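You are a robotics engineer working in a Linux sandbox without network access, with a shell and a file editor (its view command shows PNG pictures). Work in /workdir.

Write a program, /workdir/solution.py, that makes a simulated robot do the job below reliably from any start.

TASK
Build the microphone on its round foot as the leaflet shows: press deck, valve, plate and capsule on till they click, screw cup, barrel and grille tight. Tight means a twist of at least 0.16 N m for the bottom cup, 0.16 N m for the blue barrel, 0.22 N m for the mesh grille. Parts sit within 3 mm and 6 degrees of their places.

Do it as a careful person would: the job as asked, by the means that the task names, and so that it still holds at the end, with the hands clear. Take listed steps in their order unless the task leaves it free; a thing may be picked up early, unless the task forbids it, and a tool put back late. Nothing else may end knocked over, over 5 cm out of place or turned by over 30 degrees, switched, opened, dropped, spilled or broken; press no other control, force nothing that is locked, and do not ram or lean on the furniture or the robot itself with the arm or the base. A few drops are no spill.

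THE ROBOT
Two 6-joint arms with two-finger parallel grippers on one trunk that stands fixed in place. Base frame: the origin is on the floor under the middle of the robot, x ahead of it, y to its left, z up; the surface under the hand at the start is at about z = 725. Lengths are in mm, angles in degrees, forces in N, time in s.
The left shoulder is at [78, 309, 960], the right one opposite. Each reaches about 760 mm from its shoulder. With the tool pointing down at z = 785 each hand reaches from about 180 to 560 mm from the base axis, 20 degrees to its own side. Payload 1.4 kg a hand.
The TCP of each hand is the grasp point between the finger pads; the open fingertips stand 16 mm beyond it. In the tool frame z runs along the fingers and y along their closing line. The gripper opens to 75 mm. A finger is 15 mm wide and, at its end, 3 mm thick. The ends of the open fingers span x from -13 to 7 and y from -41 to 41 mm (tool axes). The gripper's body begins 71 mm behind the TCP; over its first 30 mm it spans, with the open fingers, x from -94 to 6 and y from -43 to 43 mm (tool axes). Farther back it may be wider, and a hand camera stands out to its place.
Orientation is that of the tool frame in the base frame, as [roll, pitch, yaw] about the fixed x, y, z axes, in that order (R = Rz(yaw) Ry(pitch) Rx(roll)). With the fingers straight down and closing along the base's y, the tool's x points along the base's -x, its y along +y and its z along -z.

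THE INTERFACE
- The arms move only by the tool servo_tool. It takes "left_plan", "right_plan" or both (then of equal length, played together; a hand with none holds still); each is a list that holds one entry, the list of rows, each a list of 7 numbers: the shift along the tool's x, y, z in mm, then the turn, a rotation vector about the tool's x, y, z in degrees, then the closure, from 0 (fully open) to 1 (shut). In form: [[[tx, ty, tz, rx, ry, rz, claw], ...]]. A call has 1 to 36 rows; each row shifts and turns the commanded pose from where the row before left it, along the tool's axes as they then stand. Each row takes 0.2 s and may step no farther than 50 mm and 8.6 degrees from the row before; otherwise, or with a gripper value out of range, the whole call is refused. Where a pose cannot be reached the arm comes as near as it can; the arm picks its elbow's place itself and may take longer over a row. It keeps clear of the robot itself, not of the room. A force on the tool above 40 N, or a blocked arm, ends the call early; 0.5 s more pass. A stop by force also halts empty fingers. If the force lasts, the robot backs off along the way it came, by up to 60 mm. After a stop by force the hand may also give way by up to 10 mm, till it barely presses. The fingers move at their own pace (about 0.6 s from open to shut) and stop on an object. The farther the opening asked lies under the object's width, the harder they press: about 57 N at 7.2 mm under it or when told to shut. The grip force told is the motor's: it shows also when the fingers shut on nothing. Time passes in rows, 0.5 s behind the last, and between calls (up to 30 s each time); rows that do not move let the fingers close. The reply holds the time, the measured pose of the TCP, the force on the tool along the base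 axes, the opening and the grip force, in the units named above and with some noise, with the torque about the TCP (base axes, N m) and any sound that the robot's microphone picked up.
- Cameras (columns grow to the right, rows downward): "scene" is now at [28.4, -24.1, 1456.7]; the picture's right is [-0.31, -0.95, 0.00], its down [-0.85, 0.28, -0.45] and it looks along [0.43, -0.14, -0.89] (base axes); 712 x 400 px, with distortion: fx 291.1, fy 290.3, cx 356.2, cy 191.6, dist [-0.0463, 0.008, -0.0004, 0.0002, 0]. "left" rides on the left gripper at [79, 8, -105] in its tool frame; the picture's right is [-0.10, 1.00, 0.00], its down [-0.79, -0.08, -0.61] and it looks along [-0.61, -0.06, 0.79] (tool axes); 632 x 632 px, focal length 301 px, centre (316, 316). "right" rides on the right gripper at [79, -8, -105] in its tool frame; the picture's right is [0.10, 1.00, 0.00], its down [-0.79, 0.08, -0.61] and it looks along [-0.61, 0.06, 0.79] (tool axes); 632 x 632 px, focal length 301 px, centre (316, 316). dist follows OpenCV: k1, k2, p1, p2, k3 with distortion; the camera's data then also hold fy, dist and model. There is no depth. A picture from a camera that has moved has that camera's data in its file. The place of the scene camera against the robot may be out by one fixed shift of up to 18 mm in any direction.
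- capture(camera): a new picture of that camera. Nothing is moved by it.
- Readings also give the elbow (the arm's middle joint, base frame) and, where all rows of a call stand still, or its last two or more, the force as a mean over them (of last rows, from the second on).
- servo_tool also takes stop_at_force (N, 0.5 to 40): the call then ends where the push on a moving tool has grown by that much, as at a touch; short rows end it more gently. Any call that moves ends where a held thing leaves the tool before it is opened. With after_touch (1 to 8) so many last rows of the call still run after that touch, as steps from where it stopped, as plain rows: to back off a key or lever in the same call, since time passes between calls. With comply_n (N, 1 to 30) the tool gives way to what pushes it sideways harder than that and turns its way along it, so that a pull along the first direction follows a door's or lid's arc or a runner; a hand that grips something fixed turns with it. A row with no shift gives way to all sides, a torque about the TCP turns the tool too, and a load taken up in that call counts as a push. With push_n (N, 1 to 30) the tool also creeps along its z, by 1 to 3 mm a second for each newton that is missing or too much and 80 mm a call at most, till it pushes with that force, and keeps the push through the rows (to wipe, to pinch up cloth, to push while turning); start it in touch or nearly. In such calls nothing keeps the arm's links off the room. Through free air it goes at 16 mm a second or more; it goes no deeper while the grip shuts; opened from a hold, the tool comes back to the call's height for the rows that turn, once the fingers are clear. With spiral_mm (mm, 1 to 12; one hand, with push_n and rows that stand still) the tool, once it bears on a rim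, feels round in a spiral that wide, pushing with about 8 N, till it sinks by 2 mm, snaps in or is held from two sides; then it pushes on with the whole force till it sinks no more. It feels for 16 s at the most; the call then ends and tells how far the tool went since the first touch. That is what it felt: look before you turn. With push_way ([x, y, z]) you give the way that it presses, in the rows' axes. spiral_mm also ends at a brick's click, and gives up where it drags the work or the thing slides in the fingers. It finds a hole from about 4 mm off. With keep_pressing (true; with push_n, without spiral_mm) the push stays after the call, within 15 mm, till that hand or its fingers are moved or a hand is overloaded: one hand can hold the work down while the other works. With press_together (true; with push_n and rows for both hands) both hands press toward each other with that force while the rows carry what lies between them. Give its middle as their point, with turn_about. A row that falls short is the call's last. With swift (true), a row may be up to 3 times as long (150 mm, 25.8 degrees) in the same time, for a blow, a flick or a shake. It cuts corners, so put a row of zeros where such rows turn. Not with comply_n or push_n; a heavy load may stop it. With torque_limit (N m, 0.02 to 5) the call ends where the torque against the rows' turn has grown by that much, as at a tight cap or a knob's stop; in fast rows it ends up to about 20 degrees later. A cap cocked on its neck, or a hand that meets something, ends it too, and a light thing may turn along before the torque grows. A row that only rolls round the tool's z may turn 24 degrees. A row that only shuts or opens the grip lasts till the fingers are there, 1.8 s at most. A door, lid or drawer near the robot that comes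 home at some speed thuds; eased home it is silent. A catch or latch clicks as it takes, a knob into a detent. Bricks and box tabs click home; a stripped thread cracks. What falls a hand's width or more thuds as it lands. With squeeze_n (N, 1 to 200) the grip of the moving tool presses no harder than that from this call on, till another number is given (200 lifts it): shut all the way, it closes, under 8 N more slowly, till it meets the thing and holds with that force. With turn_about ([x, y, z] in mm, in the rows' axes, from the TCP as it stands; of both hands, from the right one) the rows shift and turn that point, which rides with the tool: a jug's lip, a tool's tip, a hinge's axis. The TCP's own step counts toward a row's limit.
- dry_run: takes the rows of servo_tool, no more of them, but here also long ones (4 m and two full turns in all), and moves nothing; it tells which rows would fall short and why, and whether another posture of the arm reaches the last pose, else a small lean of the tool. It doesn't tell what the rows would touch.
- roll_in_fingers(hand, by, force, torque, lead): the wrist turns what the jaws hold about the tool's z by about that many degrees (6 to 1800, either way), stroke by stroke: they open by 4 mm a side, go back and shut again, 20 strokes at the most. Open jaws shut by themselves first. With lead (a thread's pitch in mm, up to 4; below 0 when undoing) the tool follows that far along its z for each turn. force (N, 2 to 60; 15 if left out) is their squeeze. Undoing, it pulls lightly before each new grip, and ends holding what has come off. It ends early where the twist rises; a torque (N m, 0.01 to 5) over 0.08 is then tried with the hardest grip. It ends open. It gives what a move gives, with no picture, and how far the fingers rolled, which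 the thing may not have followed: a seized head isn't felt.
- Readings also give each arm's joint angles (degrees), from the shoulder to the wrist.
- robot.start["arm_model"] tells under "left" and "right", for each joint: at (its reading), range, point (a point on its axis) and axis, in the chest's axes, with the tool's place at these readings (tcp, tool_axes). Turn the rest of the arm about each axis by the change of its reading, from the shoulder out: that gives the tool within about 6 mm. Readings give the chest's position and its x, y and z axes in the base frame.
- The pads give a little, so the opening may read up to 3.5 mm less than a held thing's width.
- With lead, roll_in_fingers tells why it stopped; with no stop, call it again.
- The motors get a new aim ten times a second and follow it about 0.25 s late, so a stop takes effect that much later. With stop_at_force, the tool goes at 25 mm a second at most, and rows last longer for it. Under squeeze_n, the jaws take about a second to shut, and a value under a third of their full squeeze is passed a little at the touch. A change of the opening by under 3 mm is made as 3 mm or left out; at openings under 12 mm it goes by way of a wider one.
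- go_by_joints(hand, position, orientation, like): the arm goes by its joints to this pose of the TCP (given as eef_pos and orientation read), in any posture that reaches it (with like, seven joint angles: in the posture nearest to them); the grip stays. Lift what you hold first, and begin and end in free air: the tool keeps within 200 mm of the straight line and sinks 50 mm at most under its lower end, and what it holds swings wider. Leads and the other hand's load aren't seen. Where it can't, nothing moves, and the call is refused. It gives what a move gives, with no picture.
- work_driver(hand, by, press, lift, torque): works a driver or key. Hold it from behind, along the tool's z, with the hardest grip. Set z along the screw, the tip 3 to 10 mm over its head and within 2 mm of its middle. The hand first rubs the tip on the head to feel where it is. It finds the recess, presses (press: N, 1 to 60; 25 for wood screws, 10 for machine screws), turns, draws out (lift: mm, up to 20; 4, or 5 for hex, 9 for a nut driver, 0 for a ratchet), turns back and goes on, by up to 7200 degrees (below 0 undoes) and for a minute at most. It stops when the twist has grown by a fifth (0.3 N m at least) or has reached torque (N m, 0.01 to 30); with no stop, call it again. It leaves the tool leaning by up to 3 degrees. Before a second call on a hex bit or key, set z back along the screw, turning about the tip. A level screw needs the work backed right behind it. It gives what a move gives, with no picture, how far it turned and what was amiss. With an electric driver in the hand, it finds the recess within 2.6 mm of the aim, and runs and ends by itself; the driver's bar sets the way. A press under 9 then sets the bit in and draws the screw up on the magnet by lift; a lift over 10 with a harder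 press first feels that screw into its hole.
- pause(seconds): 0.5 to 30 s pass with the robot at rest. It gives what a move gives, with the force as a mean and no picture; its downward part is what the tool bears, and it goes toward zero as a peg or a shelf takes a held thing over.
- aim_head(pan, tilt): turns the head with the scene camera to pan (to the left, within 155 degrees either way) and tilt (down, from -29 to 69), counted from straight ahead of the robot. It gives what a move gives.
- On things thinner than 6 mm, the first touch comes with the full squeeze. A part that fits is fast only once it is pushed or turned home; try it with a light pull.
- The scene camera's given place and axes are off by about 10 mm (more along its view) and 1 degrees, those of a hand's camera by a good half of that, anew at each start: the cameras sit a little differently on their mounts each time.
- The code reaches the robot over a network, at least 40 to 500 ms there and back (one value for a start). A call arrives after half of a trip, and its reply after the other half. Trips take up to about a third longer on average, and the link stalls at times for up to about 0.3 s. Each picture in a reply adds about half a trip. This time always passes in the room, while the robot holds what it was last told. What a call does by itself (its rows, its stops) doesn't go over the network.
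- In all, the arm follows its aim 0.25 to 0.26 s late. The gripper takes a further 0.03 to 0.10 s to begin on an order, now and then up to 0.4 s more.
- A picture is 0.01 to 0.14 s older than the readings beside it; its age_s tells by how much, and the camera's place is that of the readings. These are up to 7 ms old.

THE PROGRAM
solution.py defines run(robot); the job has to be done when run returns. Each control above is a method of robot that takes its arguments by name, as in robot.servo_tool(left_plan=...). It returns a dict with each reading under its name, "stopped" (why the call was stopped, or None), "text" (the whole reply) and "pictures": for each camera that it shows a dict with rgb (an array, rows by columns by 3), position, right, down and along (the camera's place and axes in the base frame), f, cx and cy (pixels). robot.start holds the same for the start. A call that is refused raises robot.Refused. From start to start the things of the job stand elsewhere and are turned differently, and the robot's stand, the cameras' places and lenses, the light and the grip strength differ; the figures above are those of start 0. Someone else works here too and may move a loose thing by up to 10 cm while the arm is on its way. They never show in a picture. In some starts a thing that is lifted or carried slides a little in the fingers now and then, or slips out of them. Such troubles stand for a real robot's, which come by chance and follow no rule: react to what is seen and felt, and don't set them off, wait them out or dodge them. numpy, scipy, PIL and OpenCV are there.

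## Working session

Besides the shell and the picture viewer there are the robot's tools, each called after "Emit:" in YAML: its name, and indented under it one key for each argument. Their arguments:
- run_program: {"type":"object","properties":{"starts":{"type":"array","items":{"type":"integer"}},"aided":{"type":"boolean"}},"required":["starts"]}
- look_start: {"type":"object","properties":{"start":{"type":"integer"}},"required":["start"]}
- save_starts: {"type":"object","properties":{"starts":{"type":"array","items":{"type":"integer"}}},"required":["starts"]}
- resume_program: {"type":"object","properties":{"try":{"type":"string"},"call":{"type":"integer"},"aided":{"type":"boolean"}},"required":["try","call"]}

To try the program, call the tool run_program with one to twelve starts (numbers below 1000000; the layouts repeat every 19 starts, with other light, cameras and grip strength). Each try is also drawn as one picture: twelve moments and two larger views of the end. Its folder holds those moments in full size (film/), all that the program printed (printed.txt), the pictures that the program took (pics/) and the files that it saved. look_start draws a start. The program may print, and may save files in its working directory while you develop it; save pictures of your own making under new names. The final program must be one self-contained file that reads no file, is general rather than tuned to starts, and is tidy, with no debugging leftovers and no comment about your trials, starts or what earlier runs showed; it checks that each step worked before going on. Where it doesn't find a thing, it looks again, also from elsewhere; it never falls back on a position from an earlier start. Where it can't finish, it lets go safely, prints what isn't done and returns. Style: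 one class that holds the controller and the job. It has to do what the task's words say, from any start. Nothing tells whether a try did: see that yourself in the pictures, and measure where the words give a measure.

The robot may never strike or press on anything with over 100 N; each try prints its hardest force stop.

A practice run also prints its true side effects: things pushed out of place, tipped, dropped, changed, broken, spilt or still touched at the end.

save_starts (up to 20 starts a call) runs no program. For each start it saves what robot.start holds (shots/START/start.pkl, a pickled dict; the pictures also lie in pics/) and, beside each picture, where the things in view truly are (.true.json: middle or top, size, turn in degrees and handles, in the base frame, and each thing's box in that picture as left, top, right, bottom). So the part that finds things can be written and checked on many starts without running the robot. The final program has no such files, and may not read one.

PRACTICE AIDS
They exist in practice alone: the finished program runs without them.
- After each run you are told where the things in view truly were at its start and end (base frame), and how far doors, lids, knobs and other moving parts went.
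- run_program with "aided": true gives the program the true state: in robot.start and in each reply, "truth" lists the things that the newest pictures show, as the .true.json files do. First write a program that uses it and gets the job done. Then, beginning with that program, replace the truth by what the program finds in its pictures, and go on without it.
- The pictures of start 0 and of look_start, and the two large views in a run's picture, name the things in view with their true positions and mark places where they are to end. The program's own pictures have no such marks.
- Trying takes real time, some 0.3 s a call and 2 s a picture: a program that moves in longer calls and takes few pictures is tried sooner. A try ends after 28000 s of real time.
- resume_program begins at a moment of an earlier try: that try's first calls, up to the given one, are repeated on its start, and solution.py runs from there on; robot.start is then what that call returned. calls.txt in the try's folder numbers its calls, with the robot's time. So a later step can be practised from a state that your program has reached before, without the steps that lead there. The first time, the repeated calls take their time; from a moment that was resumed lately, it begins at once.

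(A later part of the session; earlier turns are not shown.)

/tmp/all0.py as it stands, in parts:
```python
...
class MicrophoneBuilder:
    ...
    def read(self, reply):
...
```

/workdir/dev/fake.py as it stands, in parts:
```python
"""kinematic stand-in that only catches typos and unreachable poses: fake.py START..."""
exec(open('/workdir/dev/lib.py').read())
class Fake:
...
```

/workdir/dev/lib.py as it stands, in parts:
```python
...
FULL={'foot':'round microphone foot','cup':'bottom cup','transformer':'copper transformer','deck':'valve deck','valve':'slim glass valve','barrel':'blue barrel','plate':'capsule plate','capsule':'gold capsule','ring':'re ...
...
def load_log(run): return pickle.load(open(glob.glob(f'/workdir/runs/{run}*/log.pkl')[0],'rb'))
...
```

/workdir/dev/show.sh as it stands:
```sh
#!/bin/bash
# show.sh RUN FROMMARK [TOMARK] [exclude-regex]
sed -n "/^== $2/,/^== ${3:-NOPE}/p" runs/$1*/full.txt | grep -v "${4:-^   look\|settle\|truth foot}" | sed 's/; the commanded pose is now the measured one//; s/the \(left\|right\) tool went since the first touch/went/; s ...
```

```bash
cd /workdir; cat > /tmp/q2.py <<'E'
exec(open('/workdir/dev/lib.py').read())
L=load_log(sys.argv[1]); 
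for c in range(int(sys.argv[2]),int(sys.argv[3])+1):
    n,k,o,st=L[c]
    print(c,n,{a:(b if 'plan' not in a else len(b[0])) for a,b in k.items()})
    if n!='capture': print('    ',o['text'][:900].replace('\n',' | '))
    for t in o.get('truth',[]):
        if t['name'] in (FULL[sys.argv[4]],FULL['foot']): print('    T',t['name'],t['centre'],t['yaw'],t['tilt'])
E
python /tmp/q2.py 020_start50 765 775 grille; ls runs/020_start50 runs/020_start50/film
```

```text
765 servo_tool {'right_plan': 23, 'torque_limit': 0.35}
     time: 1488.2 | left_eef_pos: [253.6, 78.1, 872.5] | left_orientation: [-165.2, -73.2, -131.6] | left_force: [-0.5, -0.3, 0.2] | left_torque: [0.01, 0.03, 0.0] | left_gripper_width: 75.0 | left_gripper_force: 0.0 | left_joint angles: [14.2, 42.3, 0.0, 121.3, 51.9, 20.1, 48.4] | left_elbow: [252.2, 252.0, 1154.9] | right_eef_pos: [292.6, -25.1, 915.4] | right_orientation: [178.5, -2.7, -76.9] | right_force: [1.1, 1.9, 2.6] | right_torque: [0.19, -0.23, -0.36] | right_gripper_width: 45.8 | right_gripper_force: 60.1 | right_joint angles: [55.4, 29.6, 0.0, 82.5, 70.9, 90.9, -47.6] | right_elbow: [144.9, -176.1, 1190.0] | right joints allow a turn about the tool's z of: [180.0, -60.0] | chest position: [0.1, 0.1, 959.9] | chest axes: [[1.0, 0.0, 0.0001], [0.0, 1.0, 0.0], [-0.0001, 0.0, 1.0]] | head pan, tilt: [-10.6, 59.9] | stops so far: 2, the hardest at 40 N | stopped in row 12 (right hand): the torque grew by the amount asked; the c
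    T round microphone foot [288.0, -26.0, 749.0] 16.0 0
    T mesh grille [289.0, -25.0, 915.0] 53.0 0
766 capture {'camera': 'left'}
    T round microphone foot [288.0, -26.0, 749.0] 16.0 0
    T mesh grille [289.0, -25.0, 915.0] 54.0 0
767 servo_tool {'right_plan': 1}
     time: 1489.9 | left_eef_pos: [253.6, 78.1, 872.5] | left_orientation: [-165.2, -73.2, -131.6] | left_force: [-0.1, 0.0, 0.2] | left_torque: [0.0, -0.05, 0.0] | left_gripper_width: 75.0 | left_gripper_force: 0.1 | left_joint angles: [14.2, 42.3, 0.0, 121.3, 51.9, 20.1, 48.4] | left_elbow: [252.2, 252.0, 1154.9] | right_eef_pos: [292.5, -25.1, 915.6] | right_orientation: [178.4, -2.9, -75.4] | right_force: [-0.3, 0.0, 0.6] | right_torque: [0.19, -0.29, -0.35] | right_gripper_width: 45.8 | right_gripper_force: 59.7 | right_joint angles: [55.6, 29.5, 0.0, 82.5, 71.0, 91.1, -48.9] | right_elbow: [144.9, -176.1, 1190.0] | right joints allow a turn about the tool's z of: [180.0, -60.0] | chest position: [0.1, 0.1, 959.9] | chest axes: [[1.0, 0.0, 0.0001], [0.0, 1.0, 0.0], [-0.0001, 0.0, 1.0]] | head pan, tilt: [-10.6, 59.9] | stops so far: 2, the hardest at 40 N
    T round microphone foot [288.0, -26.0, 749.0] 16.0 0
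    T mesh grille [289.0, -25.0, 915.0] 55.0 0
768 servo_tool {'right_plan': 1, 'squeeze_n': 200}
     time: 1491.1 | left_eef_pos: [253.6, 78.1, 872.5] | left_orientation: [-165.2, -73.2, -131.6] | left_force: [0.3, -0.2, -0.2] | left_mean force: [0.19, -0.14, -0.03] | left_torque: [0.02, -0.01, -0.01] | left_gripper_width: 75.0 | left_gripper_force: 0.0 | left_joint angles: [14.2, 42.3, 0.0, 121.3, 51.9, 20.1, 48.4] | left_elbow: [252.2, 252.0, 1154.9] | right_eef_pos: [293.3, -24.3, 915.4] | right_orientation: [178.3, -2.8, -73.3] | right_force: [0.9, 0.5, 1.1] | right_mean force: [1.45, 1.05, 0.54] | right_torque: [-0.01, 0.0, -0.05] | right_gripper_width: 58.8 | right_gripper_force: 0.2 | right_joint angles: [55.7, 29.5, 0.0, 82.5, 71.0, 91.1, -50.9] | right_elbow: [144.9, -176.1, 1190.0] | right joints allow a turn about the tool's z of: [180.0, -60.0] | chest position: [0.1, 0.1, 959.9] | chest axes: [[1.0, 0.0, 0.0], [0.0, 1.0, 0.0], [0.0, 0.0, 1.0]] | head pan, tilt: [-10.6, 59.9] | stops so far: 2, the hardest at 40 N
    T round microphone foot [288.0, -26.0, 749.0] 16.0 0
    T mesh grille [288.0, -26.0, 915.0] 55.0 0
769 servo_tool {'right_plan': 9}
     time: 1493.7 | left_eef_pos: [253.6, 78.2, 872.5] | left_orientation: [-165.2, -73.2, -131.6] | left_force: [0.2, 0.1, -0.2] | left_mean force: [-0.2, 0.0, 0.39] | left_torque: [-0.01, 0.05, 0.0] | left_gripper_width: 75.0 | left_gripper_force: 0.1 | left_joint angles: [14.2, 42.3, 0.0, 121.3, 51.9, 20.1, 48.4] | left_elbow: [252.2, 252.0, 1154.9] | right_eef_pos: [285.9, -21.3, 913.0] | right_orientation: [179.4, -0.6, -23.9] | right_force: [2.5, 3.9, -0.3] | right_mean force: [2.76, 3.13, 0.93] | right_torque: [-0.05, -0.04, -0.01] | right_gripper_width: 58.8 | right_gripper_force: 0.0 | right_joint angles: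 [58.3, 19.1, 0.0, 97.7, 63.7, 90.7, -97.8] | right_elbow: [116.0, -209.9, 1210.1] | right joints allow a turn about the tool's z of: [230.0, -10.0] | chest position: [0.1, 0.1, 959.9] | chest axes: [[1.0, 0.0, 0.0], [0.0, 1.0, 0.0], [0.0, 0.0, 1.0]] | head pan, tilt: [-10.6, 59.9] | stops so far: 2, the hardest at 40 N
    T round microphone foot [288.0, -26.0, 749.0] 16.0 0
    T mesh grille [288.0, -26.0, 915.0] 55.0 0
770 servo_tool {'right_plan': 1, 'squeeze_n': 200}
     time: 1495.4 | left_eef_pos: [253.6, 78.1, 872.5] | left_orientation: [-165.2, -73.2, -131.6] | left_force: [-0.5, -0.5, -0.7] | left_mean force: [-0.24, -0.09, -0.09] | left_torque: [0.02, -0.01, 0.0] | left_gripper_width: 75.0 | left_gripper_force: 0.0 | left_joint angles: [14.2, 42.3, 0.0, 121.3, 51.9, 20.1, 48.4] | left_elbow: [252.2, 252.0, 1154.9] | right_eef_pos: [284.9, -22.9, 913.0] | right_orientation: [179.2, -0.6, -23.7] | right_force: [2.3, 2.2, -0.2] | right_mean force: [2.27, 2.75, 0.51] | right_torque: [-0.19, 0.07, -0.11] | right_gripper_width: 45.0 | right_gripper_force: 60.2 | right_joint angles: [58.3, 18.7, 0.0, 98.1, 63.8, 90.7, -98.0] | right_elbow: [115.2, -211.0, 1210.0] | right joints allow a turn about the tool's z of: [230.0, -10.0] | chest position: [0.1, 0.1, 959.9] | chest axes: [[1.0, 0.0, 0.0], [0.0, 1.0, 0.0], [0.0, 0.0, 1.0]] | head pan, tilt: [-10.6, 59.9] | stops so far: 2, the hardest at 40 N
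    T round microphone foot [288.0, -26.0, 749.0] 16.0 0
    T mesh grille [288.0, -26.0, 915.0] 55.0 0
771 servo_tool {'right_plan': 2}
     time: 1496.6 | left_eef_pos: [253.6, 78.2, 872.5] | left_orientation: [-165.2, -73.2, -131.6] | left_force: [0.4, -0.2, 0.0] | left_torque: [-0.03, 0.0, -0.02] | left_gripper_width: 75.0 | left_gripper_force: 0.1 | left_joint angles: [14.2, 42.3, 0.0, 121.3, 51.9, 20.1, 48.4] | left_elbow: [252.2, 252.0, 1154.9] | right_eef_pos: [284.4, -23.8, 912.2] | right_orientation: [179.1, -0.7, -21.6] | right_force: [1.3, 3.9, 9.9] | right_torque: [-0.3, 0.29, -0.31] | right_gripper_width: 45.0 | right_gripper_force: 60.1 | right_joint angles: [58.3, 18.3, 0.0, 98.9, 63.5, 90.8, -100.0] | right_elbow: [114.0, -212.0, 1211.0] | right joints allow a turn about the tool's z of: [230.0, -10.0] | chest position: [-0.0, 0.2, 959.9] | chest axes: [[1.0, 0.0, 0.0001], [0.0, 1.0, -0.0001], [-0.0001, 0.0001, 1.0]] | head pan, tilt: [-10.6, 59.9] | stops so far: 2, the hardest at 40 N
    T round microphone foot [288.0, -26.0, 749.0] 16.0 0
    T mesh grille [288.0, -26.0, 915.0] 57.0 0
772 servo_tool {'right_plan': 22, 'torque_limit': 0.35}
     time: 1501.3 | left_eef_pos: [253.6, 78.2, 872.5] | left_orientation: [-165.2, -73.2, -131.6] | left_force: [-0.2, -0.1, -0.2] | left_torque: [0.0, 0.0, 0.0] | left_gripper_width: 75.0 | left_gripper_force: 0.0 | left_joint angles: [14.2, 42.3, 0.0, 121.3, 51.9, 20.1, 48.4] | left_elbow: [252.2, 252.0, 1154.9] | right_eef_pos: [300.9, -6.6, 907.4] | right_orientation: [-179.3, 1.7, -107.7] | right_force: [-0.1, -0.1, 1.6] | right_torque: [-0.15, 0.09, 0.04] | right_gripper_width: 0.0 | right_gripper_force: 44.4 | right_joint angles: [52.9, 32.8, 0.0, 78.4, 66.9, 90.1, -19.5] | right_elbow: [158.0, -169.9, 1181.9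] | right joints allow a turn about the tool's z of: [140.0, -100.0] | chest position: [0.1, 0.2, 959.9] | chest axes: [[1.0, 0.0, -0.0001], [0.0, 1.0, -0.0001], [0.0001, 0.0001, 1.0]] | head pan, tilt: [-10.6, 59.9] | stops so far: 2, the hardest at 40 N | stopped in row 14 (right hand): the held thing left the tool; the c
    T round microphone foot [287.0, -31.0, 750.0] -34.0 0
    T mesh grille [287.0, -31.0, 915.0] -2.0 0
773 servo_tool {'right_plan': 1, 'squeeze_n': 200}
     time: 1502.8 | left_eef_pos: [253.6, 78.2, 872.5] | left_orientation: [-165.2, -73.2, -131.6] | left_force: [0.4, -0.3, 0.4] | left_mean force: [-0.17, -0.01, -0.03] | left_torque: [-0.02, 0.02, -0.04] | left_gripper_width: 75.0 | left_gripper_force: 0.1 | left_joint angles: [14.2, 42.3, 0.0, 121.3, 51.9, 20.1, 48.4] | left_elbow: [252.2, 252.0, 1154.9] | right_eef_pos: [301.5, -5.2, 907.7] | right_orientation: [-179.2, 2.1, -108.1] | right_force: [0.2, -0.6, -0.6] | right_mean force: [-0.08, -0.27, 0.1] | right_torque: [0.02, -0.04, -0.04] | right_gripper_width: 60.5 | right_gripper_force: 0.0 | right_joint angles: [52.9, 32.7, 0.0, 78.5, 66.5, 90.0, -19.1] | right_elbow: [158.0, -169.9, 1181.9] | right joints allow a turn about the tool's z of: [140.0, -100.0] | chest position: [0.1, 0.1, 959.9] | chest axes: [[1.0, 0.0, 0.0], [0.0, 1.0, 0.0], [0.0, 0.0, 1.0]] | head pan, tilt: [-10.6, 59.9] | stops so far: 2, the hardest at 40 N
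    T round microphone foot [287.0, -31.0, 749.0] -34.0 0
    T mesh grille [287.0, -31.0, 915.0] -2.0 0
774 servo_tool {'right_plan': 6}
     time: 1504.8 | left_eef_pos: [253.6, 78.2, 872.5] | left_orientation: [-165.2, -73.2, -131.6] | left_force: [0.4, 0.7, 0.0] | left_mean force: [0.11, 0.05, 0.13] | left_torque: [-0.01, -0.01, 0.0] | left_gripper_width: 75.0 | left_gripper_force: 0.0 | left_joint angles: [14.2, 42.3, 0.0, 121.3, 51.9, 20.1, 48.4] | left_elbow: [252.2, 252.0, 1154.9] | right_eef_pos: [300.4, -6.8, 933.5] | right_orientation: [-179.3, 1.9, -107.9] | right_force: [-0.8, -1.0, -1.6] | right_mean force: [-0.28, -0.63, -2.27] | right_torque: [0.03, -0.02, -0.03] | right_gripper_width: 60.5 | right_gripper_force: 0.1 | right_joint angles: [52.9, 32.0, 0.0, 73.7, 72.2, 90.1, -19.2] | right_elbow: [156.9, -171.9, 1183.9] | right joints allow a turn about the tool's z of: [140.0, -100.0] | chest position: [0.1, 0.1, 959.9] | chest axes: [[1.0, 0.0, 0.0], [0.0, 1.0, 0.0], [0.0, 0.0, 1.0]] | head pan, tilt: [-10.6, 59.9] | stops so far: 2, the hardest at 40 N
    T round microphone foot [287.0, -31.0, 749.0] -34.0 0
    T mesh grille [287.0, -31.0, 915.0] -2.0 0
775 go_by_joints {'hand': 'right', 'position': [301.28525716347576, -7.313445816358964, 934.7759353443648], 'orientation': [-179.23207208598632, 2.1305273973701735, -108.11057816702332], 'like': [52.9, 32.0, 0.0, 73.7, 72.2, 90.1, -19.2]}
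     time: 1505.8 | left_eef_pos: [253.6, 78.2, 872.5] | left_orientation: [-165.2, -73.2, -131.6] | left_force: [-0.1, 0.1, 0.4] | left_torque: [0.02, 0.0, -0.01] | left_gripper_width: 75.0 | left_gripper_force: 0.0 | left_joint angles: [14.2, 42.3, 0.0, 121.3, 51.9, 20.1, 48.4] | left_elbow: [252.2, 252.0, 1154.9] | right_eef_pos: [300.8, -7.1, 933.3] | right_orientation: [-179.3, 1.9, -108.1] | right_force: [1.5, 1.0, 0.1] | right_torque: [-0.04, 0.0, -0.01] | right_gripper_width: 60.5 | right_gripper_force: 0.0 | right_joint angles: [52.8, 32.1, 0.0, 73.7, 72.2, 90.1, -19.1] | right_elbow: [156.9, -171.9, 1183.9] | chest position: [0.1, 0.1, 959.9] | chest axes: [[1.0, 0.0, 0.0], [0.0, 1.0, 0.0], [0.0, 0.0, 1.0]] | head pan, tilt: [-10.6, 59.9] | stops so far: 2, the hardest at 40 N
    T round microphone foot [287.0, -31.0, 749.0] -34.0 0
    T mesh grille [287.0, -31.0, 915.0] -2.0 0
runs/020_start50:
calls.txt
film
film.png
full.txt
log.pkl
marks.pkl
pics
printed.txt
solution.py

runs/020_start50/film:
00_0s.png
01_48s.png
02_106s.png
03_155s.png
04_245s.png
05_388s.png
06_595s.png
07_783s.png
08_976s.png
09_1145s.png
10_1414s.png
11_1666s.png
```

```bash
cd /workdir; cat /tmp/q1.py; python /tmp/q1.py 020_start50 right 760 773; python - <<'E'
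exec(open('/workdir/dev/lib.py').read())
L=load_log('020_start50')
for c in (765,772):
    print(np.array(L[c][1]['right_plan'][0]))
print(L[772][2]['text'][-400:])
E
```

```text
exec(open('/workdir/dev/lib.py').read())
L=load_log(sys.argv[1])
h=sys.argv[2]
base=int(sys.argv[5]) if len(sys.argv)>5 else 0
for c in range(int(sys.argv[3]),int(sys.argv[4])):
    n,k,o,st=L[c-base]
    if n=='capture': continue
    nx=st['arms'][h]
    m=inverse(h,read_pose(o,h),np.inf)
    print(c,len(k.get(h+'_plan',[[]])[0]),'aim',nx['aim'],'mot',m,'d',nx['aim']-m, np.array(o[h+'_eef_pos']), np.array(o[h+'_force']))
760 23 aim [  57.01   15.94   10.7    62.52   -0.24 -107.54] mot [  57.22   17.38    9.34   63.9    -0.71 -106.98] d [-0.2  -1.44  1.36 -1.38  0.47 -0.57] [289.3 -25.5 915.5] [1.4 2.8 1.7]
761 3 aim [  57.01   15.94   10.7    62.36    0.47 -108.04] mot [  57.22   17.25    9.56   63.58   -0.12 -107.38] d [-0.2  -1.31  1.14 -1.21  0.59 -0.66] [288.1 -24.  914.9] [ 1.8  3.7 -0.6]
762 3 aim [  57.01   15.94   10.7    62.29    0.76 -108.04] mot [  57.22   17.22    9.8    63.07   -0.03 -107.68] d [-0.21 -1.28  0.89 -0.79  0.79 -0.36] [288.4 -22.9 914. ] [1.6 4.2 0.7]
763 1 aim [  57.01   15.94   10.7    62.29    0.76 -108.04] mot [  57.1    17.1     9.9    63.41   -0.03 -107.7 ] d [-0.08 -1.16  0.8  -1.13  0.79 -0.34] [288.  -24.9 914.2] [2.5 3.3 0.9]
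764 2 aim [  57.1    18.94   11.43   63.68    0.96 -107.71] mot [  57.2    17.25    9.86   63.58   -0.12 -107.7 ] d [-0.1   1.69  1.57  0.1   1.08 -0.01] [287.4 -25.2 913.5] [-0.6  0.5  5.8]
765 23 aim [45.52 30.43 -8.44 70.08  0.56 31.89] mot [ 55.4   29.64  -7.64  70.92  -0.99 -47.64] d [-9.88  0.78 -0.8  -0.85  1.54 79.53] [292.6 -25.1 915.4] [1.1 1.9 2.6]
767 1 aim [ 55.4   29.36  -7.64  70.92  -0.99 -47.64] mot [ 55.59  29.61  -7.58  71.09  -1.14 -48.94] d [-0.19 -0.24 -0.06 -0.16  0.15  1.3 ] [292.5 -25.1 915.6] [-0.3  0.   0.6]
768 1 aim [ 55.4   29.36  -7.64  70.92  -0.99 -47.64] mot [ 55.7   29.55  -7.48  71.01  -1.1  -50.93] d [-0.3  -0.19 -0.16 -0.08  0.12  3.29] [293.3 -24.3 915.4] [0.9 0.5 1.1]
769 9 aim [ 58.4   18.35   7.4   63.69  -0.43 -94.08] mot [ 58.27  19.06   7.69  63.76  -0.68 -97.83] d [ 0.13 -0.71 -0.29 -0.07  0.25  3.75] [285.9 -21.3 913. ] [ 2.5  3.9 -0.3]
770 1 aim [ 58.4   18.35   7.4   63.69  -0.43 -94.08] mot [ 58.28  18.8    8.04  63.86  -0.71 -98.01] d [ 0.12 -0.45 -0.64 -0.17  0.28  3.93] [284.9 -22.9 913. ] [ 2.3  2.2 -0.2]
771 2 aim [ 58.28  20.67   9.55  63.93   0.37 -98.03] mot [  58.3    18.34    8.87   63.55   -0.85 -100.09] d [-0.02  2.32  0.68  0.38  1.22  2.07] [284.4 -23.8 912.2] [1.3 3.9 9.9]
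772 22 aim [44.86 29.75 -6.89 69.25  0.62 37.78] mot [ 52.86  32.81 -11.53  66.88  -0.09 -19.43] d [-8.   -3.05  4.64  2.37  0.71 57.21] [300.9  -6.6 907.4] [-0.1 -0.1  1.6]
[[  1.45 -12.01  -7.74   1.81   1.95   2.05   1.  ]
 [ -0.87   3.9    0.13  -1.13  -0.16   5.51   1.  ]
 [  0.35  -0.76  -0.15  -0.07   0.1    7.51   1.  ]
 [  0.21  -0.81  -0.15  -0.05   0.08   7.5    1.  ]
 [  3.4   -0.31  -0.01  -0.04   0.01   4.28   1.  ]
 [  3.37  -0.56  -0.01  -0.04   0.01   4.28   1.  ]
 [  0.12  -0.79  -0.11  -0.05   0.07   7.5    1.  ]
 [  0.08  -0.76  -0.09  -0.06   0.06   7.5    1.  ]
 [  0.05  -0.73  -0.07  -0.06   0.06   7.5    1.  ]
 [  0.03  -0.68  -0.04  -0.07   0.06   7.5    1.  ]
 [  0.03  -0.64  -0.02  -0.07   0.06   7.5    1.  ]
 [ -2.26   1.94   0.48  -1.    -0.67   7.5    1.  ]
 [  0.01  -0.58  -0.08  -0.07   0.05   7.5    1.  ]
 [  0.03  -0.54  -0.07  -0.08   0.05   7.5    1.  ]
 [  0.05  -0.51  -0.06  -0.09   0.05   7.5    1.  ]
 [  0.09  -0.48  -0.06  -0.09   0.06   7.5    1.  ]
 [  0.12  -0.46  -0.05  -0.09   0.06   7.5    1.  ]
 [  0.16  -0.45  -0.04  -0.1    0.07   7.5    1.  ]
 [  6.07  -0.85 -10.38  -0.26  -1.05   7.49   1.  ]
 [ -4.16   0.47   0.83  -0.35  -0.96   7.49   1.  ]
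 [  0.33  -0.48   0.09  -0.06   0.09   7.5    1.  ]
 [  0.38  -0.52   0.14  -0.05   0.09   7.5    1.  ]
 [  0.     0.     0.     0.     0.     0.     1.  ]]
[[  9.54  -9.66  -6.25   2.02   1.04   1.33   1.  ]
 [ -0.45   3.97  -0.21  -1.05  -0.03   5.39   1.  ]
 [  0.26  -0.78  -0.27  -0.01   0.1    7.45   1.  ]
 [  0.17  -0.8   -0.19  -0.03   0.07   7.47   1.  ]
 [  0.36  -0.81  -0.14  -0.04   0.06   7.53   1.  ]
 [  0.2   -0.79  -0.11  -0.05   0.06   7.51   1.  ]
 [  0.11  -0.75  -0.08  -0.06   0.06   7.51   1.  ]
 [  0.06  -0.7   -0.05  -0.07   0.06   7.5    1.  ]
 [  0.04  -0.65  -0.02  -0.07   0.06   7.5    1.  ]
 [ -2.28   1.89   0.48  -0.99  -0.68   7.5    1.  ]
 [  0.02  -0.6   -0.09  -0.07   0.05   7.5    1.  ]
 [  0.03  -0.55  -0.08  -0.08   0.05   7.5    1.  ]
 [  0.05  -0.51  -0.07  -0.09   0.05   7.5    1.  ]
 [  0.08  -0.48  -0.06  -0.09   0.06   7.5    1.  ]
 [  0.12  -0.46  -0.05  -0.09   0.06   7.5    1.  ]
 [  0.16  -0.45  -0.05  -0.1    0.07   7.5    1.  ]
 [  6.02  -0.76 -10.41  -0.24  -1.05   7.49   1.  ]
 [ -4.18   0.41   0.82  -0.34  -0.96   7.49   1.  ]
 [  0.33  -0.48   0.09  -0.06   0.09   7.5    1.  ]
 [  0.37  -0.52   0.13  -0.05   0.09   7.5    1.  ]
 [  0.41  -0.56   0.18  -0.05   0.1    7.5    1.  ]
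 [  0.     0.     0.     0.     0.     0.     1.  ]]
, 90.1, -19.5]
right_elbow: [158.0, -169.9, 1181.9]
right joints allow a turn about the tool's z of: [140.0, -100.0]
chest position: [0.1, 0.2, 959.9]
chest axes: [[1.0, 0.0, -0.0001], [0.0, 1.0, -0.0001], [0.0001, 0.0001, 1.0]]
head pan, tilt: [-10.6, 59.9]
stops so far: 2, the hardest at 40 N
stopped in row 14 (right hand): the held thing left the tool; the commanded pose is now the measured one
```

```bash
cd /workdir; for d in runs/020_* runs/019_* runs/018_*; do echo $d $(stat -c '%y' $d/solution.py $d/calls.txt $d/full.txt 2>/dev/null | cut -c12-19) $(tail -1 $d/calls.txt | cut -c1-60) pics $(ls $d/pics | grep -c png); done; dmesg 2>/dev/null | tail -5; nproc; ps aux | head -20
```

```text
runs/020_start38 13:48:35 00:00:00 14:23:18 442 976.5 s servo_tool pics 107
runs/020_start41 13:47:51 00:00:00 13:57:05 83 184.9 s capture pics 29
runs/020_start42 13:47:51 00:00:00 14:21:19 472 919.2 s servo_tool pics 111
runs/020_start43 13:48:37 00:00:00 26 31.5 s capture pics 15
runs/020_start46 13:47:51 00:00:00 13:53:56 54 90.5 s servo_tool pics 25
runs/020_start50 13:47:51 00:00:00 14:50:46 851 1665.6 s capture pics 223
runs/019_start19 12:55:34 00:00:00 13:14:16 286 584.9 s servo_tool pics 66
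runs/019_start24 12:55:33 00:00:00 13:15:49 383 684.8 s servo_tool pics 88
runs/019_start27 12:55:35 00:00:00 13:16:58 358 713.8 s servo_tool pics 90
runs/019_start31 12:55:35 00:00:00 13:18:23 315 795.9 s servo_tool pics 81
runs/018_start31 12:35:55 00:00:00 12:51:21 276 618.0 s capture pics 9
2
USER       PID %CPU %MEM    VSZ   RSS TTY      STAT START   TIME COMMAND
root         1  0.6  0.3  66288 13912 ?        S<Ll 07:06   3:05 /process_api --firecracker-init --addr 0.0.0.0:2024 --max-ws-buffer-size 32768 --block-local-connections --log-vsock-port 5002 --control-vsock-port 5001 --listen-vsock-port 2024 --tcp-readiness-only --auth-required
root         2  0.0  0.0      0     0 ?        S    07:06   0:00 [kthreadd]
root         3  0.0  0.0      0     0 ?        S    07:06   0:00 [pool_workqueue_release]
root         4  0.0  0.0      0     0 ?        I<   07:06   0:00 [kworker/R-rcu_gp]
root         5  0.0  0.0      0     0 ?        I<   07:06   0:00 [kworker/R-sync_wq]
root         6  0.0  0.0      0     0 ?        I<   07:06   0:00 [kworker/R-kvfree_rcu_reclaim]
root         7  0.0  0.0      0     0 ?        I<   07:06   0:00 [kworker/R-slub_flushwq]
root         8  0.0  0.0      0     0 ?        I<   07:06   0:00 [kworker/R-netns]
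root        10  0.0  0.0      0     0 ?        I<   07:06   0:00 [kworker/0:0H-kblockd]
root        13  0.0  0.0      0     0 ?        I<   07:06   0:00 [kworker/R-mm_percpu_wq]
root        14  0.0  0.0      0     0 ?        S    07:06   0:00 [ksoftirqd/0]
root        15  0.0  0.0      0     0 ?        I    07:06   0:07 [rcu_preempt]
root        16  0.0  0.0      0     0 ?        S    07:06   0:00 [rcu_exp_par_gp_kthread_worker/0]
root        17  0.0  0.0      0     0 ?        S    07:06   0:00 [rcu_exp_gp_kthread_worker]
root        18  0.0  0.0      0     0 ?        S    07:06   0:00 [migration/0]
root        19  0.0  0.0      0     0 ?        I<   07:06   0:00 [kworker/R-vmap_drain]
root        20  0.0  0.0      0     0 ?        I<   07:06   0:00 [kworker/R-vmap_drain_helpers]
root        21  0.0  0.0      0     0 ?        S    07:06   0:00 [cpuhp/0]
root        22  0.0  0.0      0     0 ?        S    07:06   0:00 [cpuhp/1]
```

```bash
cd /workdir; W=140 dev/show.sh 020_start42 deck_done NOPE | head -90; ls runs/020_start42/pics | head -8
```

```text
== deck_done call 271 t 559.4
 plan valve 10.5s left rank 2 slant 90 steep 3 open 40 cost 28 -> LIE 275,320
 pins 0.92 False
 pins 1.81 False
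 grip l (0, 40) 16.5 36.4 t 589.2
 grip l (33.8,) 33.3 0.1 t 606.2
 pins 2.22 False
 plan valve 0.4s left rank 2 slant 68 steep 22 open 40 cost 25 fit
 pins 2.82 False
 pins 3.51 False
 grip l (0, 40) 16.8 35.1 t 628.9
 truth valve [268.0, 333.0, 789.0] yaw 12.0 tilt 90 [779.0, 800.0] {} | est [268.19 342.28 788.5 ] tilt 87.4
== valve_held call 303 t 631.1
 watch right True 0.3s dist 191 slope 6 bearing 102 q [ 13.87 48.07 6.46 54.81 70.73 -43.12]
 rel dipped valve [ 0.7 -2.92 9.05] tilt [-0.32 2.3 ] t 666.3 F [-2.9 3.7 5.6] [0.14, 0.02, 0.04] w 16.8
 rel dipped valve [ 1.99 -4.38 8.89] tilt [-1.07 1.77] t 688.5 F [-1.3 3.6 4.6] [0.11, -0.02, -0.01] w 16.8
 SLIDE foot [-0.01 -0.12 -0.09] [-0.05 0.02 -0. ]
 rel dipped valve [ 0.02 -2.2 9.52] tilt [0.09 0.91] t 709.3 F [-5.1 6.5 8.4] [0.16, 0.03, 0.02] w 16.8
 rel dipped valve [ 4.08 -5.3 9.34] tilt [-0.78 1.76] t 731.0 F [-0.6 1.5 3.6] [0.02, -0.01, 0.01] w 16.8
 rel dipped valve [ 0.15 -2.55 9.07] tilt [-0.21 0.92] t 751.7 F [-4. 5.2 8. ] [0.17, 0.09, 0.03] w 16.8
 rel dipped valve [ 0.43 -2.01 8.62] tilt [-0.05 0.55] t 766.1 F [-4.4 5.1 8.5] [0.18, 0.04, 0.04] w 16.8
 rel dipped valve [ 0.27 -2.58 7.88] tilt [-0.14 1.32] t 780.9 F [-3.4 5. 8.1] [0.14, 0.07, 0.0] w 16.8
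 rel pre-wiggle valve [ 0.75 -3.68 7.39] tilt [-0.5 2.06] t 784.5 F [0.3 0.5 8. ] [0.0, 0.0, -0.03] w 16.8
 rel wiggled valve [ 0.52 -2.83 6.1 ] tilt [-0.53 2.17] t 789.0 F [-0.2 1.9 5.3] [-0.01, -0.01, -0.03] w 16.8
 rel lean 9 valve [ 0.57 -1.25 2.67] tilt [-0.69 1.78] t 790.4 F [ 1.4 0.3 10.1] [-0.05, -0.06, -0.03] w 16.8
 rel pre-wiggle valve [ 0.57 -1.25 2.67] tilt [-0.69 1.78] t 790.4 F [ 1.4 0.3 10.1] [-0.05, -0.06, -0.03] w 16.8
 rel wiggled valve [ 0.53 -0.87 1.98] tilt [-0.74 1.88] t 794.9 F [ 1.5 -0.9 9.2] [-0.07, -0.05, -0.03] w 16.8
 rel entered valve [ 0.53 -0.87 1.98] tilt [-0.74 1.88] t 794.9 F [ 1.5 -0.9 9.2] [-0.07, -0.05, -0.03] w 16.8
== valve_in call 405 t 794.9
 rel pre-wiggle valve [ 0.44 -2.61 3.77] tilt [-0.11 0.64] t 798.4 F [ 1. -0.1 6.3] [0.01, 0.02, -0.03] w 16.8
 rel wiggled valve [ 0.32 -2.7 4.14] tilt [-0.24 1.1 ] t 802.8 F [1.1 0.4 6.8] [0.02, 0.05, -0.03] w 16.8
 grip l (29.8,) 29.7 0.0 t 806.3
 rel left valve [ 0.26 -3.65 5.33] tilt [-0.07 1.44] t 808.3
 truth valve [190.0, -99.0, 734.0] yaw 54.0 tilt 91 [721.0, 746.0] {} | est [281.78 -24.56 836.25] tilt 1.7
 grip r (0, 40) 0.0 0.0 t 834.9
 grip r (39.8,) 40.0 0.1 t 836.1
Trouble: the fingers missed the valve.
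TROUBLE 426 RuntimeError('the fingers missed the valve') pinch:1439 < retake:1683 < mount:1708 < persist:1830
== trouble426 call 426 t 838.3
 grip r (0, 40) 0.0 0.0 t 854.3
 grip r (39.8,) 40.0 0.0 t 855.5
Trouble: the fingers missed the valve.
TROUBLE 437 RuntimeError('the fingers missed the valve') pinch:1439 < retake:1683 < mount:1708 < persist:1830
== trouble437 call 437 t 857.7
 grip r (0, 40) 0.0 0.0 t 876.2
 grip r (39.8,) 40.0 0.0 t 877.6
Trouble: the fingers missed the valve.
TROUBLE 450 RuntimeError('the fingers missed the valve') pinch:1439 < retake:1683 < mount:1708 < persist:1830
== trouble450 call 450 t 879.9
 grip r (0, 40) 0.0 0.1 t 896.2
 grip r (39.8,) 40.0 0.0 t 897.6
Trouble: the fingers missed the valve.
TROUBLE 461 RuntimeError('the fingers missed the valve') pinch:1439 < retake:1683 < mount:1708 < persist:1830
== trouble461 call 461 t 899.8
 grip r (0, 40) 0.0 0.0 t 915.8
 grip r (39.8,) 40.0 0.0 t 917.0
Trouble: the fingers missed the valve.
TROUBLE 472 RuntimeError('the fingers missed the valve') pinch:1439 < retake:1683 < mount:1708 < persist:1830
== trouble472 call 472 t 919.2
CRASH recover:1977 < persist:1834 < resume:1984 < job:2020 < run:2011 KeyError('too many troubles')
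> last mark ['trouble472']
000_left.json
000_left.png
000_right.json
000_right.png
000_scene.json
000_scene.png
003_left.json
003_left.png
```

```bash
cd /workdir; W=140 dev/show.sh 020_start38 deck_done NOPE | head -70
```

```text
== deck_done call 250 t 557.4
 plan valve 0.3s right rank 1 slant -45 steep 46 open 40 cost 41 fit
 pins 0.60 False
 pins 0.00 False
 grip r (0, 40) 16.5 38.4 t 585.5
 SLIDE valve [ 8.53 -0.19 -10.68] [-0.66 3.72 -0.68]
 truth valve [530.0, 150.0, 795.0] yaw 127.0 tilt 89 [782.0, 808.0] {} | est [524.53 142.26 798.1 ] tilt 90.1
== valve_held call 263 t 588.1
 watch left True 0.3s dist 230 slope 11 bearing -130 q [-32.19 46.71 -10.53 63.84 -37.63 79.8 ]
 rel dipped valve [0.8 0.1 8.5] tilt [-0.16 1.08] t 617.6 F [-3.1 -0.2 4.6] [-0.05, -0.02, 0.04] w 16.5
 rel pre-wiggle valve [ 1.17 -0.25 7.59] tilt [-0.31 1.26] t 622.4 F [ 0.1 -0.8 6. ] [0.04, -0.09, 0.03] w 16.5
 rel wiggled valve [1.21 0.72 7.04] tilt [-0.47 1.37] t 626.9 F [-0.4 0.2 6.8] [0.03, -0.06, 0.04] w 16.5
 rel lean 9 valve [1.34 1.57 4.85] tilt [-0.61 1.2 ] t 628.5 F [-1.4 0.8 10.5] [0.02, 0.02, -0.03] w 16.5
 rel pre-wiggle valve [1.34 1.57 4.85] tilt [-0.61 1.2 ] t 628.5 F [-1.4 0.8 10.5] [0.02, 0.02, -0.03] w 16.5
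 rel wiggled valve [1.6 1.98 3.94] tilt [-0.49 1.26] t 633.3 F [-1.2 -0.4 10.3] [0.04, -0.04, -0.04] w 16.5
 rel dipped valve [ 1.63 -0.65 8.32] tilt [-0.75 0.99] t 650.1 F [-2.5 -1.5 5.1] [-0.04, -0.03, 0.0] w 16.5
 rel pre-wiggle valve [ 1.35 -0.11 7.38] tilt [-0.91 1.48] t 656.8 F [ 0.1 -0.8 7.5] [0.03, -0.03, 0.02] w 16.5
 rel wiggled valve [ 1.54 -0.04 6.96] tilt [-0.78 1.49] t 661.5 F [-0.1 0.8 6.6] [0.02, -0.03, 0.04] w 16.5
 rel lean 9 valve [1.31 1.31 4.63] tilt [-1.01 1.42] t 663.2 F [-0.1 0.8 11.2] [0.05, 0.0, 0.01] w 16.5
 rel pre-wiggle valve [1.31 1.31 4.63] tilt [-1.01 1.42] t 663.2 F [-0.1 0.8 11.2] [0.05, 0.0, 0.01] w 16.5
 rel wiggled valve [1.73 1.36 4.15] tilt [-0.97 1.43] t 667.9 F [-0.8 0.7 10.3] [0.1, -0.04, 0.0] w 16.5
 rel dipped valve [ 2.05 -0.68 8.83] tilt [-1.14 1.24] t 684.5 F [-2.6 -1.5 5.2] [-0.03, -0.03, -0.04] w 16.5
 rel dipped valve [ 1.69 -0.48 8.84] tilt [-1.77 1.27] t 697.5 F [-2.8 -2.4 5. ] [-0.03, -0.07, -0.04] w 16.5
 rel dipped valve [1.48 0.11 8.57] tilt [-0.12 0.99] t 717.1 F [-2.4 -1.9 6.2] [-0.03, 0.01, -0.02] w 16.5
 rel pre-wiggle valve [1.66 0.33 7.52] tilt [-0.58 1.85] t 721.3 F [ 0.4 -0.3 6.6] [0.09, -0.01, 0.01] w 16.5
 rel wiggled valve [1.59 0.94 6.82] tilt [-0.6 1.96] t 726.0 F [-0.3 -0.2 6.3] [0.03, -0.03, 0.0] w 16.5
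 rel lean 9 valve [1.4 1.92 4.98] tilt [-0.62 1.9 ] t 728.2 F [ 0.8 1.5 10.8] [0.05, -0.02, 0.01] w 16.5
 rel pre-wiggle valve [1.4 1.92 4.98] tilt [-0.62 1.9 ] t 728.2 F [ 0.8 1.5 10.8] [0.05, -0.02, 0.01] w 16.5
 rel wiggled valve [1.51 2.25 4.2 ] tilt [-0.69 1.89] t 732.8 F [ 0.8 0.8 10. ] [0.03, -0.05, 0.0] w 16.5
 rel dipped valve [ 1.96 -0.27 8.58] tilt [-1.35 1.09] t 748.9 F [-2.2 -1.7 5.1] [-0.05, -0.03, 0.01] w 16.5
 rel dipped valve [1.33 0. 8.63] tilt [-0.51 1. ] t 767.2 F [-2.5 -1.7 4.1] [-0.07, 0.0, -0.04] w 16.5
 rel pre-wiggle valve [1.26 0.96 7.92] tilt [-1.07 2.15] t 771.2 F [-1.3 -0.5 7. ] [0.03, -0.06, 0.01] w 16.5
 rel wiggled valve [1.63 1.35 7.28] tilt [-1.22 2.35] t 775.9 F [-0.5 -0.2 6.5] [0.05, 0.0, 0.01] w 16.5
 rel lean 9 valve [1.63 1.95 5.83] tilt [-1.35 2.29] t 777.5 F [0.9 1.6 9.1] [0.17, 0.01, 0.01] w 16.5
 rel pre-wiggle valve [1.63 1.95 5.83] tilt [-1.35 2.29] t 777.5 F [0.9 1.6 9.1] [0.17, 0.01, 0.01] w 16.5
 rel wiggled valve [1.49 2.07 4.44] tilt [-1.33 2.29] t 782.1 F [-0.3 0.8 10.2] [0.08, 0.0, -0.01] w 16.5
Trouble: the valve doesn't go in.
TROUBLE 358 RuntimeError("the valve doesn't go in") enter:1598 < enter:1962 < mount:1702 < persist:1830
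== trouble358 call 358 t 785.9
 grip r (33.8,) 33.5 0.0 t 811.3
 reconsider valve True was 0.39 rival [0.24 0.48] shift [9.05 6.96 2.8 ] turn 168
 pins 0.33 True
 plan valve 0.6s left rank 0 slant -45 steep 31 open 40 cost 30 fit
 reconsider valve True was 0.31 rival [0.28 0.4 ] shift [-4.68 -3.88 -2.68] turn 162
 pins 0.33 True
 plan valve 0.5s left rank 1 slant -52 steep 40 open 40 cost 37 fit
 pins 0.95 False
 pins 1.56 False
 grip l (0, 40) 16.5 34.2 t 848.1
 truth valve [538.0, 150.0, 796.0] yaw 128.0 tilt 90 [783.0, 809.0] {} | est [534.82 145.53 798.27] tilt 92.8
== valve_held call 386 t 851.1
 watch right True 0.2s dist 223 slope 4 bearing 106 q [ 8.99 12.59 53.24 -5.56 68.78 -69.27]
 rel dipped valve [-0.57 0.07 7.23] tilt [ 0.03 -0.12] t 883.4 F [-0.9 2.3 3.7] [0.07, -0.07, -0.04] w 16.5
 rel pre-wiggle valve [-0.11 1.46 4.49] tilt [-0.52 -0.87] t 887.2 F [-1.2 1.6 6.4] [0.0, -0.07, -0.04] w 16.5
 rel wiggled valve [0.29 1.79 4.08] tilt [-0.64 -1.24] t 891.8 F [-2.1 2.1 7. ] [0.02, -0.06, 0.02] w 16.5
 rel lean 9 valve [0.8 1.53 1.16] tilt [-0.8 -1.31] t 893.2 F [ 0.6 0.4 10.6] [0.04, 0.04, 0.02] w 16.5
 rel pre-wiggle valve [0.8 1.53 1.16] tilt [-0.8 -1.31] t 893.2 F [ 0.6 0.4 10.6] [0.04, 0.04, 0.02] w 16.5
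 rel wiggled valve [0.82 1.27 0.47] tilt [-0.8 -1.38] t 898.3 F [ 0.3 -0.3 11.7] [-0.01, 0.02, -0.04] w 16.5
 rel entered valve [0.82 1.27 0.47] tilt [-0.8 -1.38] t 898.3 F [ 0.3 -0.3 11.7] [-0.01, 0.02, -0.04] w 16.5
== valve_in call 406 t 898.3
 rel pre-wiggle valve [0.62 0.55 1.71] tilt [-0.31 -0.54] t 901.9 F [0.4 0.4 6.8] [-0.02, -0.04, -0.03] w 16.5
 rel wiggled valve [0.95 1.37 1.68] tilt [-0.31 -0.86] t 906.5 F [0.7 0.9 7.6] [0.02, -0.02, -0.02] w 16.5
 grip l (29.8,) 29.4 0.2 t 909.4
 rel left valve [-0.01 1.77 3.56] tilt [-0.17 -1.14] t 911.6
 truth valve [331.0, 71.0, 734.0] yaw -58.0 tilt 91 [721.0, 746.0] {} | est [283.86 -35.04 834.78] tilt 1.3
 grip r (0, 40) 0.0 15.9 t 934.7
 grip r (39.8,) 40.0 0.1 t 936.3
Trouble: the fingers missed the valve.
TROUBLE 424 RuntimeError('the fingers missed the valve') pinch:1439 < retake:1683 < mount:1708 < persist:1830
== trouble424 call 424 t 938.8
```

```bash
cd /workdir; W=140 dev/show.sh 020_start50 deck_done valve_done '^   look\|truth foot' | head -70
```

```text
== deck_done call 231 t 472.6
 plan valve 1.3s left rank 0 slant 0 steep 0 open 40 cost 19 fit
 pins 0.00 False
 pins 0.00 False
 settle l 0 calls miss 1.60 -> 1.60 [ 1.35 -0.84 0.32] t 486.0
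 settle l 3 calls miss 2.89 -> 0.33 [0.01 0.13 0.44] t 492.0
 grip l (0, 40) 16.5 35.6 t 493.8
 truth valve [455.0, 57.0, 820.0] yaw -90.0 tilt 1 [798.0, 841.0] {} | est [454.23 51.76 824.52] tilt 0.6
== valve_held call 243 t 496.1
 watch right True 0.2s dist 250 slope -2 bearing 80 q [ 4.01 11.62 59.4 8.04 72.3 -58.12]
 settle l 7 calls miss 2.81 -> 1.61 [-0.02 -0.25 -3.98] t 516.7
 rel dipped valve [-0.79 -0.54 8.53] tilt [0.84 0.44] t 518.7 F [-1.6 2.8 2.7] [-0.02, 0.03, 0.0] w 16.5
 rel pre-wiggle valve [-0.8 -0.96 5.04] tilt [0.62 0.37] t 522.2 F [ 1.3 -2.4 8. ] [0.01, 0.0, 0.0] w 16.5
 rel wiggled valve [-0.92 -1.07 4.95] tilt [0.62 0.38] t 526.6 F [ 0.6 -0.1 8.3] [0.03, -0.03, 0.0] w 16.5
 rel lean 9 valve [-0.76 -0.91 4.52] tilt [0.57 0.33] t 527.6 F [ 1.7 -2. 13. ] [0.1, 0.05, 0.0] w 16.5
 rel pre-wiggle valve [-0.76 -0.91 4.52] tilt [0.57 0.33] t 527.6 F [ 1.7 -2. 13. ] [0.1, 0.05, 0.0] w 16.5
 ! 262 servo_tool 532.0 {'heard': 'snap'}
 rel wiggled valve [-0.7 -0.81 1.61] tilt [0.54 0.3 ] t 532.0 F [ 0.6 0.3 11.7] [0.05, 0.02, -0.02] w 16.5
 rel entered valve [-0.7 -0.81 1.61] tilt [0.54 0.3 ] t 532.0 F [ 0.6 0.3 11.7] [0.05, 0.02, -0.02] w 16.5
== valve_in call 262 t 532.0
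 rel lean 10 valve [-0.7 -0.81 1.41] tilt [0.54 0.3 ] t 533.0 F [ 1.9 -2.6 13.9] [0.12, 0.1, -0.02] w 16.5
 rel lean 14 valve [-0.82 -0.68 0.93] tilt [0.62 0.29] t 534.0 F [ 1.8 -2.8 18.7] [0.11, 0.08, 0.0] w 16.5
 rel lean 18 valve [-1.05 -0.88 0.14] tilt [0.65 0.32] t 535.0 F [ 1.8 -2.5 21.5] [0.13, 0.07, 0.01] w 16.5
 rel lean 22 valve [-2.26 -1.99 -1.43] tilt [0.89 0.55] t 536.0 F [ 1.3 -2.1 26.2] [0.14, 0.09, 0.02] w 16.5
 grip l (29.8,) 29.5 0.1 t 539.4
 rel left valve [-0.95 -0.48 3.29] tilt [1.02 0.35] t 541.4
 truth valve [284.0, -18.0, 831.0] yaw -116.0 tilt 0 [810.0, 852.0] {} | est [281.89 -23.3 834.73] tilt 0.8
== valve_left call 271 t 541.4
Trouble: the valve isn't home.
TROUBLE 271 RuntimeError("the valve isn't home") confirm:1689 < confirm:1971 < mount:1711 < persist:1830
== trouble271 call 271 t 541.4
 settle r 0 calls miss 1.65 -> 1.65 [-1.2 0.22 1.59] t 559.0
 settle r 3 calls miss 1.06 -> 0.80 [ 0.18 -0.44 0.92] t 565.1
 grip r (0, 40) 16.8 35.7 t 567.5
 rel lean 10 valve [-0.14 -0.65 2.01] tilt [-0.2 0.08] t 568.9 F [-1.6 -0.4 13.6] [0.03, 0.04, 0.01] w 16.8
 rel lean 14 valve [ 0.01 -0.35 1.61] tilt [-0.23 -0.01] t 569.9 F [-1. -1.4 18. ] [0.03, 0.01, -0.02] w 16.8
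 rel lean 18 valve [ 0.24 -0.47 0.96] tilt [-0.33 0.03] t 570.9 F [ 1.2 1. 22.7] [0.05, 0.02, 0.03] w 16.8
 rel lean 22 valve [-0.03 -0.66 0.57] tilt [-0.47 0.08] t 571.9 F [-2.3 -1. 26.5] [0.1, -0.06, 0.05] w 16.8
 grip r (29.8,) 29.8 0.0 t 574.7
 rel left valve [ 0.08 -0.38 2.59] tilt [-0.75 0.51] t 576.7
 truth valve [284.0, -18.0, 831.0] yaw -116.0 tilt 0 [810.0, 852.0] {} | est [281.7 -23.89 833.99] tilt 1.0
== valve_left call 291 t 576.7
== valve_done call 291 t 576.7
```

```bash
cd /workdir; W=140 dev/show.sh 020_start42 valve_held valve_in NONE | grep "look\|rel" | head -50
```

```text
 look 306 l left 0.68/1/0.0 foot 0.70/1/0.9 cup 0.56/1/0.2 deck 0.51/2/0.2 valve 0.34/2/0.5
 look 307 r right 0.86/1/0.0 foot 0.68/7/0.7 cup 0.57/1/0.2 deck 0.58/2/0.1 valve 0.51/7/0.9
 look 309 l left 0.56/1/0.0! foot 0.64/1/0.6 cup 0.51/10/0.2 deck 0.47/9/0.5 valve 0.35/1/0.2
 look 310 r right 0.86/1/0.0 foot 0.69/8/0.2 cup 0.56/4/0.1 deck 0.58/4/0.2 valve 0.51/3/0.5
 rel dipped valve [ 0.7 -2.92 9.05] tilt [-0.32 2.3 ] t 666.3 F [-2.9 3.7 5.6] [0.14, 0.02, 0.04] w 16.8
 look 321 l left 0.57/4/0.0! foot 0.72/0/0.2 cup 0.49/9/0.2 deck 0.45/5/0.1 valve 0.37/1/0.0
 look 322 r right 0.86/1/0.0 foot 0.69/5/0.2 cup 0.56/4/0.1 deck 0.59/3/0.1 valve 0.46/1/0.2
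 look 324 l left 0.60/3/0.0 foot 0.70/3/0.4 cup 0.50/6/0.1 deck 0.46/10/0.3 valve 0.35/2/0.1
 look 325 r right 0.86/1/0.0 foot 0.68/6/0.2 cup 0.57/3/0.1 deck 0.58/3/0.1 valve 0.48/2/0.2
 rel dipped valve [ 1.99 -4.38 8.89] tilt [-1.07 1.77] t 688.5 F [-1.3 3.6 4.6] [0.11, -0.02, -0.01] w 16.8
 look 336 l left 0.58/2/0.0! foot 0.65/4/0.8 foot 0.72/1/0.2 cup 0.48/9/0.1 deck 0.47/2/0.2 valve 0.35/2/0.0
 look 337 r right 0.86/1/0.0 foot 0.68/3/0.6 cup 0.56/4/0.1 deck 0.59/1/0.0 valve 0.47/2/0.1
 look 339 l left 0.57/1/0.0! foot 0.72/10/0.6 cup 0.48/8/0.2 deck 0.47/7/0.3 valve 0.36/3/0.1
 look 340 r right 0.86/1/0.0 foot 0.68/3/0.1 cup 0.56/2/0.1 deck 0.59/2/0.1 valve 0.49/4/0.1
 rel dipped valve [ 0.02 -2.2 9.52] tilt [0.09 0.91] t 709.3 F [-5.1 6.5 8.4] [0.16, 0.03, 0.02] w 16.8
 look 351 l left 0.58/1/0.0! foot 0.71/1/0.2 cup 0.46/6/0.1 deck 0.45/6/0.2 valve 0.37/5/0.1
 look 352 r right 0.87/1/0.0 foot 0.68/4/0.2 cup 0.56/3/0.1 deck 0.60/1/0.0 valve 0.49/12/0.0
 look 354 l left 0.55/2/0.0! foot 0.71/7/0.7 cup 0.50/6/0.1 deck 0.51/6/0.3 valve 0.40/4/0.1
 look 355 r right 0.87/1/0.0 foot 0.69/2/0.1 cup 0.56/3/0.1 deck 0.59/1/0.1 valve 0.49/4/0.1
 rel dipped valve [ 4.08 -5.3 9.34] tilt [-0.78 1.76] t 731.0 F [-0.6 1.5 3.6] [0.02, -0.01, 0.01] w 16.8
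 look 366 l left 0.58/3/0.0! foot 0.71/1/0.5 cup 0.49/11/0.2 deck 0.47/3/0.2 valve 0.38/6/0.1
 look 367 r right 0.87/1/0.0 foot 0.69/8/0.3 cup 0.59/1/0.1 deck 0.60/2/0.1 valve 0.49/5/0.1
 look 369 l left 0.55/4/0.0! foot 0.71/4/0.4 cup 0.50/7/0.1 deck 0.55/4/0.2 valve 0.36/4/0.1
 look 370 r right 0.87/1/0.0 foot 0.69/2/0.1 cup 0.58/5/0.1 deck 0.59/2/0.1 valve 0.47/4/0.2
 rel dipped valve [ 0.15 -2.55 9.07] tilt [-0.21 0.92] t 751.7 F [-4. 5.2 8. ] [0.17, 0.09, 0.03] w 16.8
 look 381 l left 0.56/3/0.0! foot 0.72/1/0.3 cup 0.49/8/0.2 deck 0.44/2/0.1 valve 0.39/10/0.1
 look 382 r right 0.87/1/0.0 foot 0.69/2/0.1 cup 0.56/2/0.0 deck 0.59/1/0.0 valve 0.48/13/0.2
 look 384 l left 0.52/2/0.0! foot 0.68/3/0.4 cup 0.52/5/0.1 deck 0.58/7/0.3 valve 0.36/7/0.1
 look 385 r right 0.87/1/0.0 foot 0.69/2/0.1 cup 0.56/1/0.0 deck 0.58/1/0.0 valve 0.46/5/0.1
 rel dipped valve [ 0.43 -2.01 8.62] tilt [-0.05 0.55] t 766.1 F [-4.4 5.1 8.5] [0.18, 0.04, 0.04] w 16.8
 look 391 l left 0.56/4/0.0! foot 0.71/0/0.2 cup 0.49/5/0.1 deck 0.45/2/0.1 valve 0.37/14/0.1
 look 392 r right 0.87/1/0.0 foot 0.68/1/0.1 cup 0.54/3/0.0 deck 0.58/1/0.0 valve 0.49/7/0.1
 look 394 l left 0.56/4/0.0! foot 0.70/0/0.1 cup 0.50/5/0.1 deck 0.47/3/0.1 valve 0.37/7/0.1
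 look 395 r right 0.87/0/0.0 foot 0.68/9/0.2 cup 0.56/2/0.1 deck 0.59/4/0.1 valve 0.50/0/0.0
 rel dipped valve [ 0.27 -2.58 7.88] tilt [-0.14 1.32] t 780.9 F [-3.4 5. 8.1] [0.14, 0.07, 0.0] w 16.8
 rel pre-wiggle valve [ 0.75 -3.68 7.39] tilt [-0.5 2.06] t 784.5 F [0.3 0.5 8. ] [0.0, 0.0, -0.03] w 16.8
 rel wiggled valve [ 0.52 -2.83 6.1 ] tilt [-0.53 2.17] t 789.0 F [-0.2 1.9 5.3] [-0.01, -0.01, -0.03] w 16.8
 rel lean 9 valve [ 0.57 -1.25 2.67] tilt [-0.69 1.78] t 790.4 F [ 1.4 0.3 10.1] [-0.05, -0.06, -0.03] w 16.8
 rel pre-wiggle valve [ 0.57 -1.25 2.67] tilt [-0.69 1.78] t 790.4 F [ 1.4 0.3 10.1] [-0.05, -0.06, -0.03] w 16.8
 rel wiggled valve [ 0.53 -0.87 1.98] tilt [-0.74 1.88] t 794.9 F [ 1.5 -0.9 9.2] [-0.07, -0.05, -0.03] w 16.8
 rel entered valve [ 0.53 -0.87 1.98] tilt [-0.74 1.88] t 794.9 F [ 1.5 -0.9 9.2] [-0.07, -0.05, -0.03] w 16.8
```

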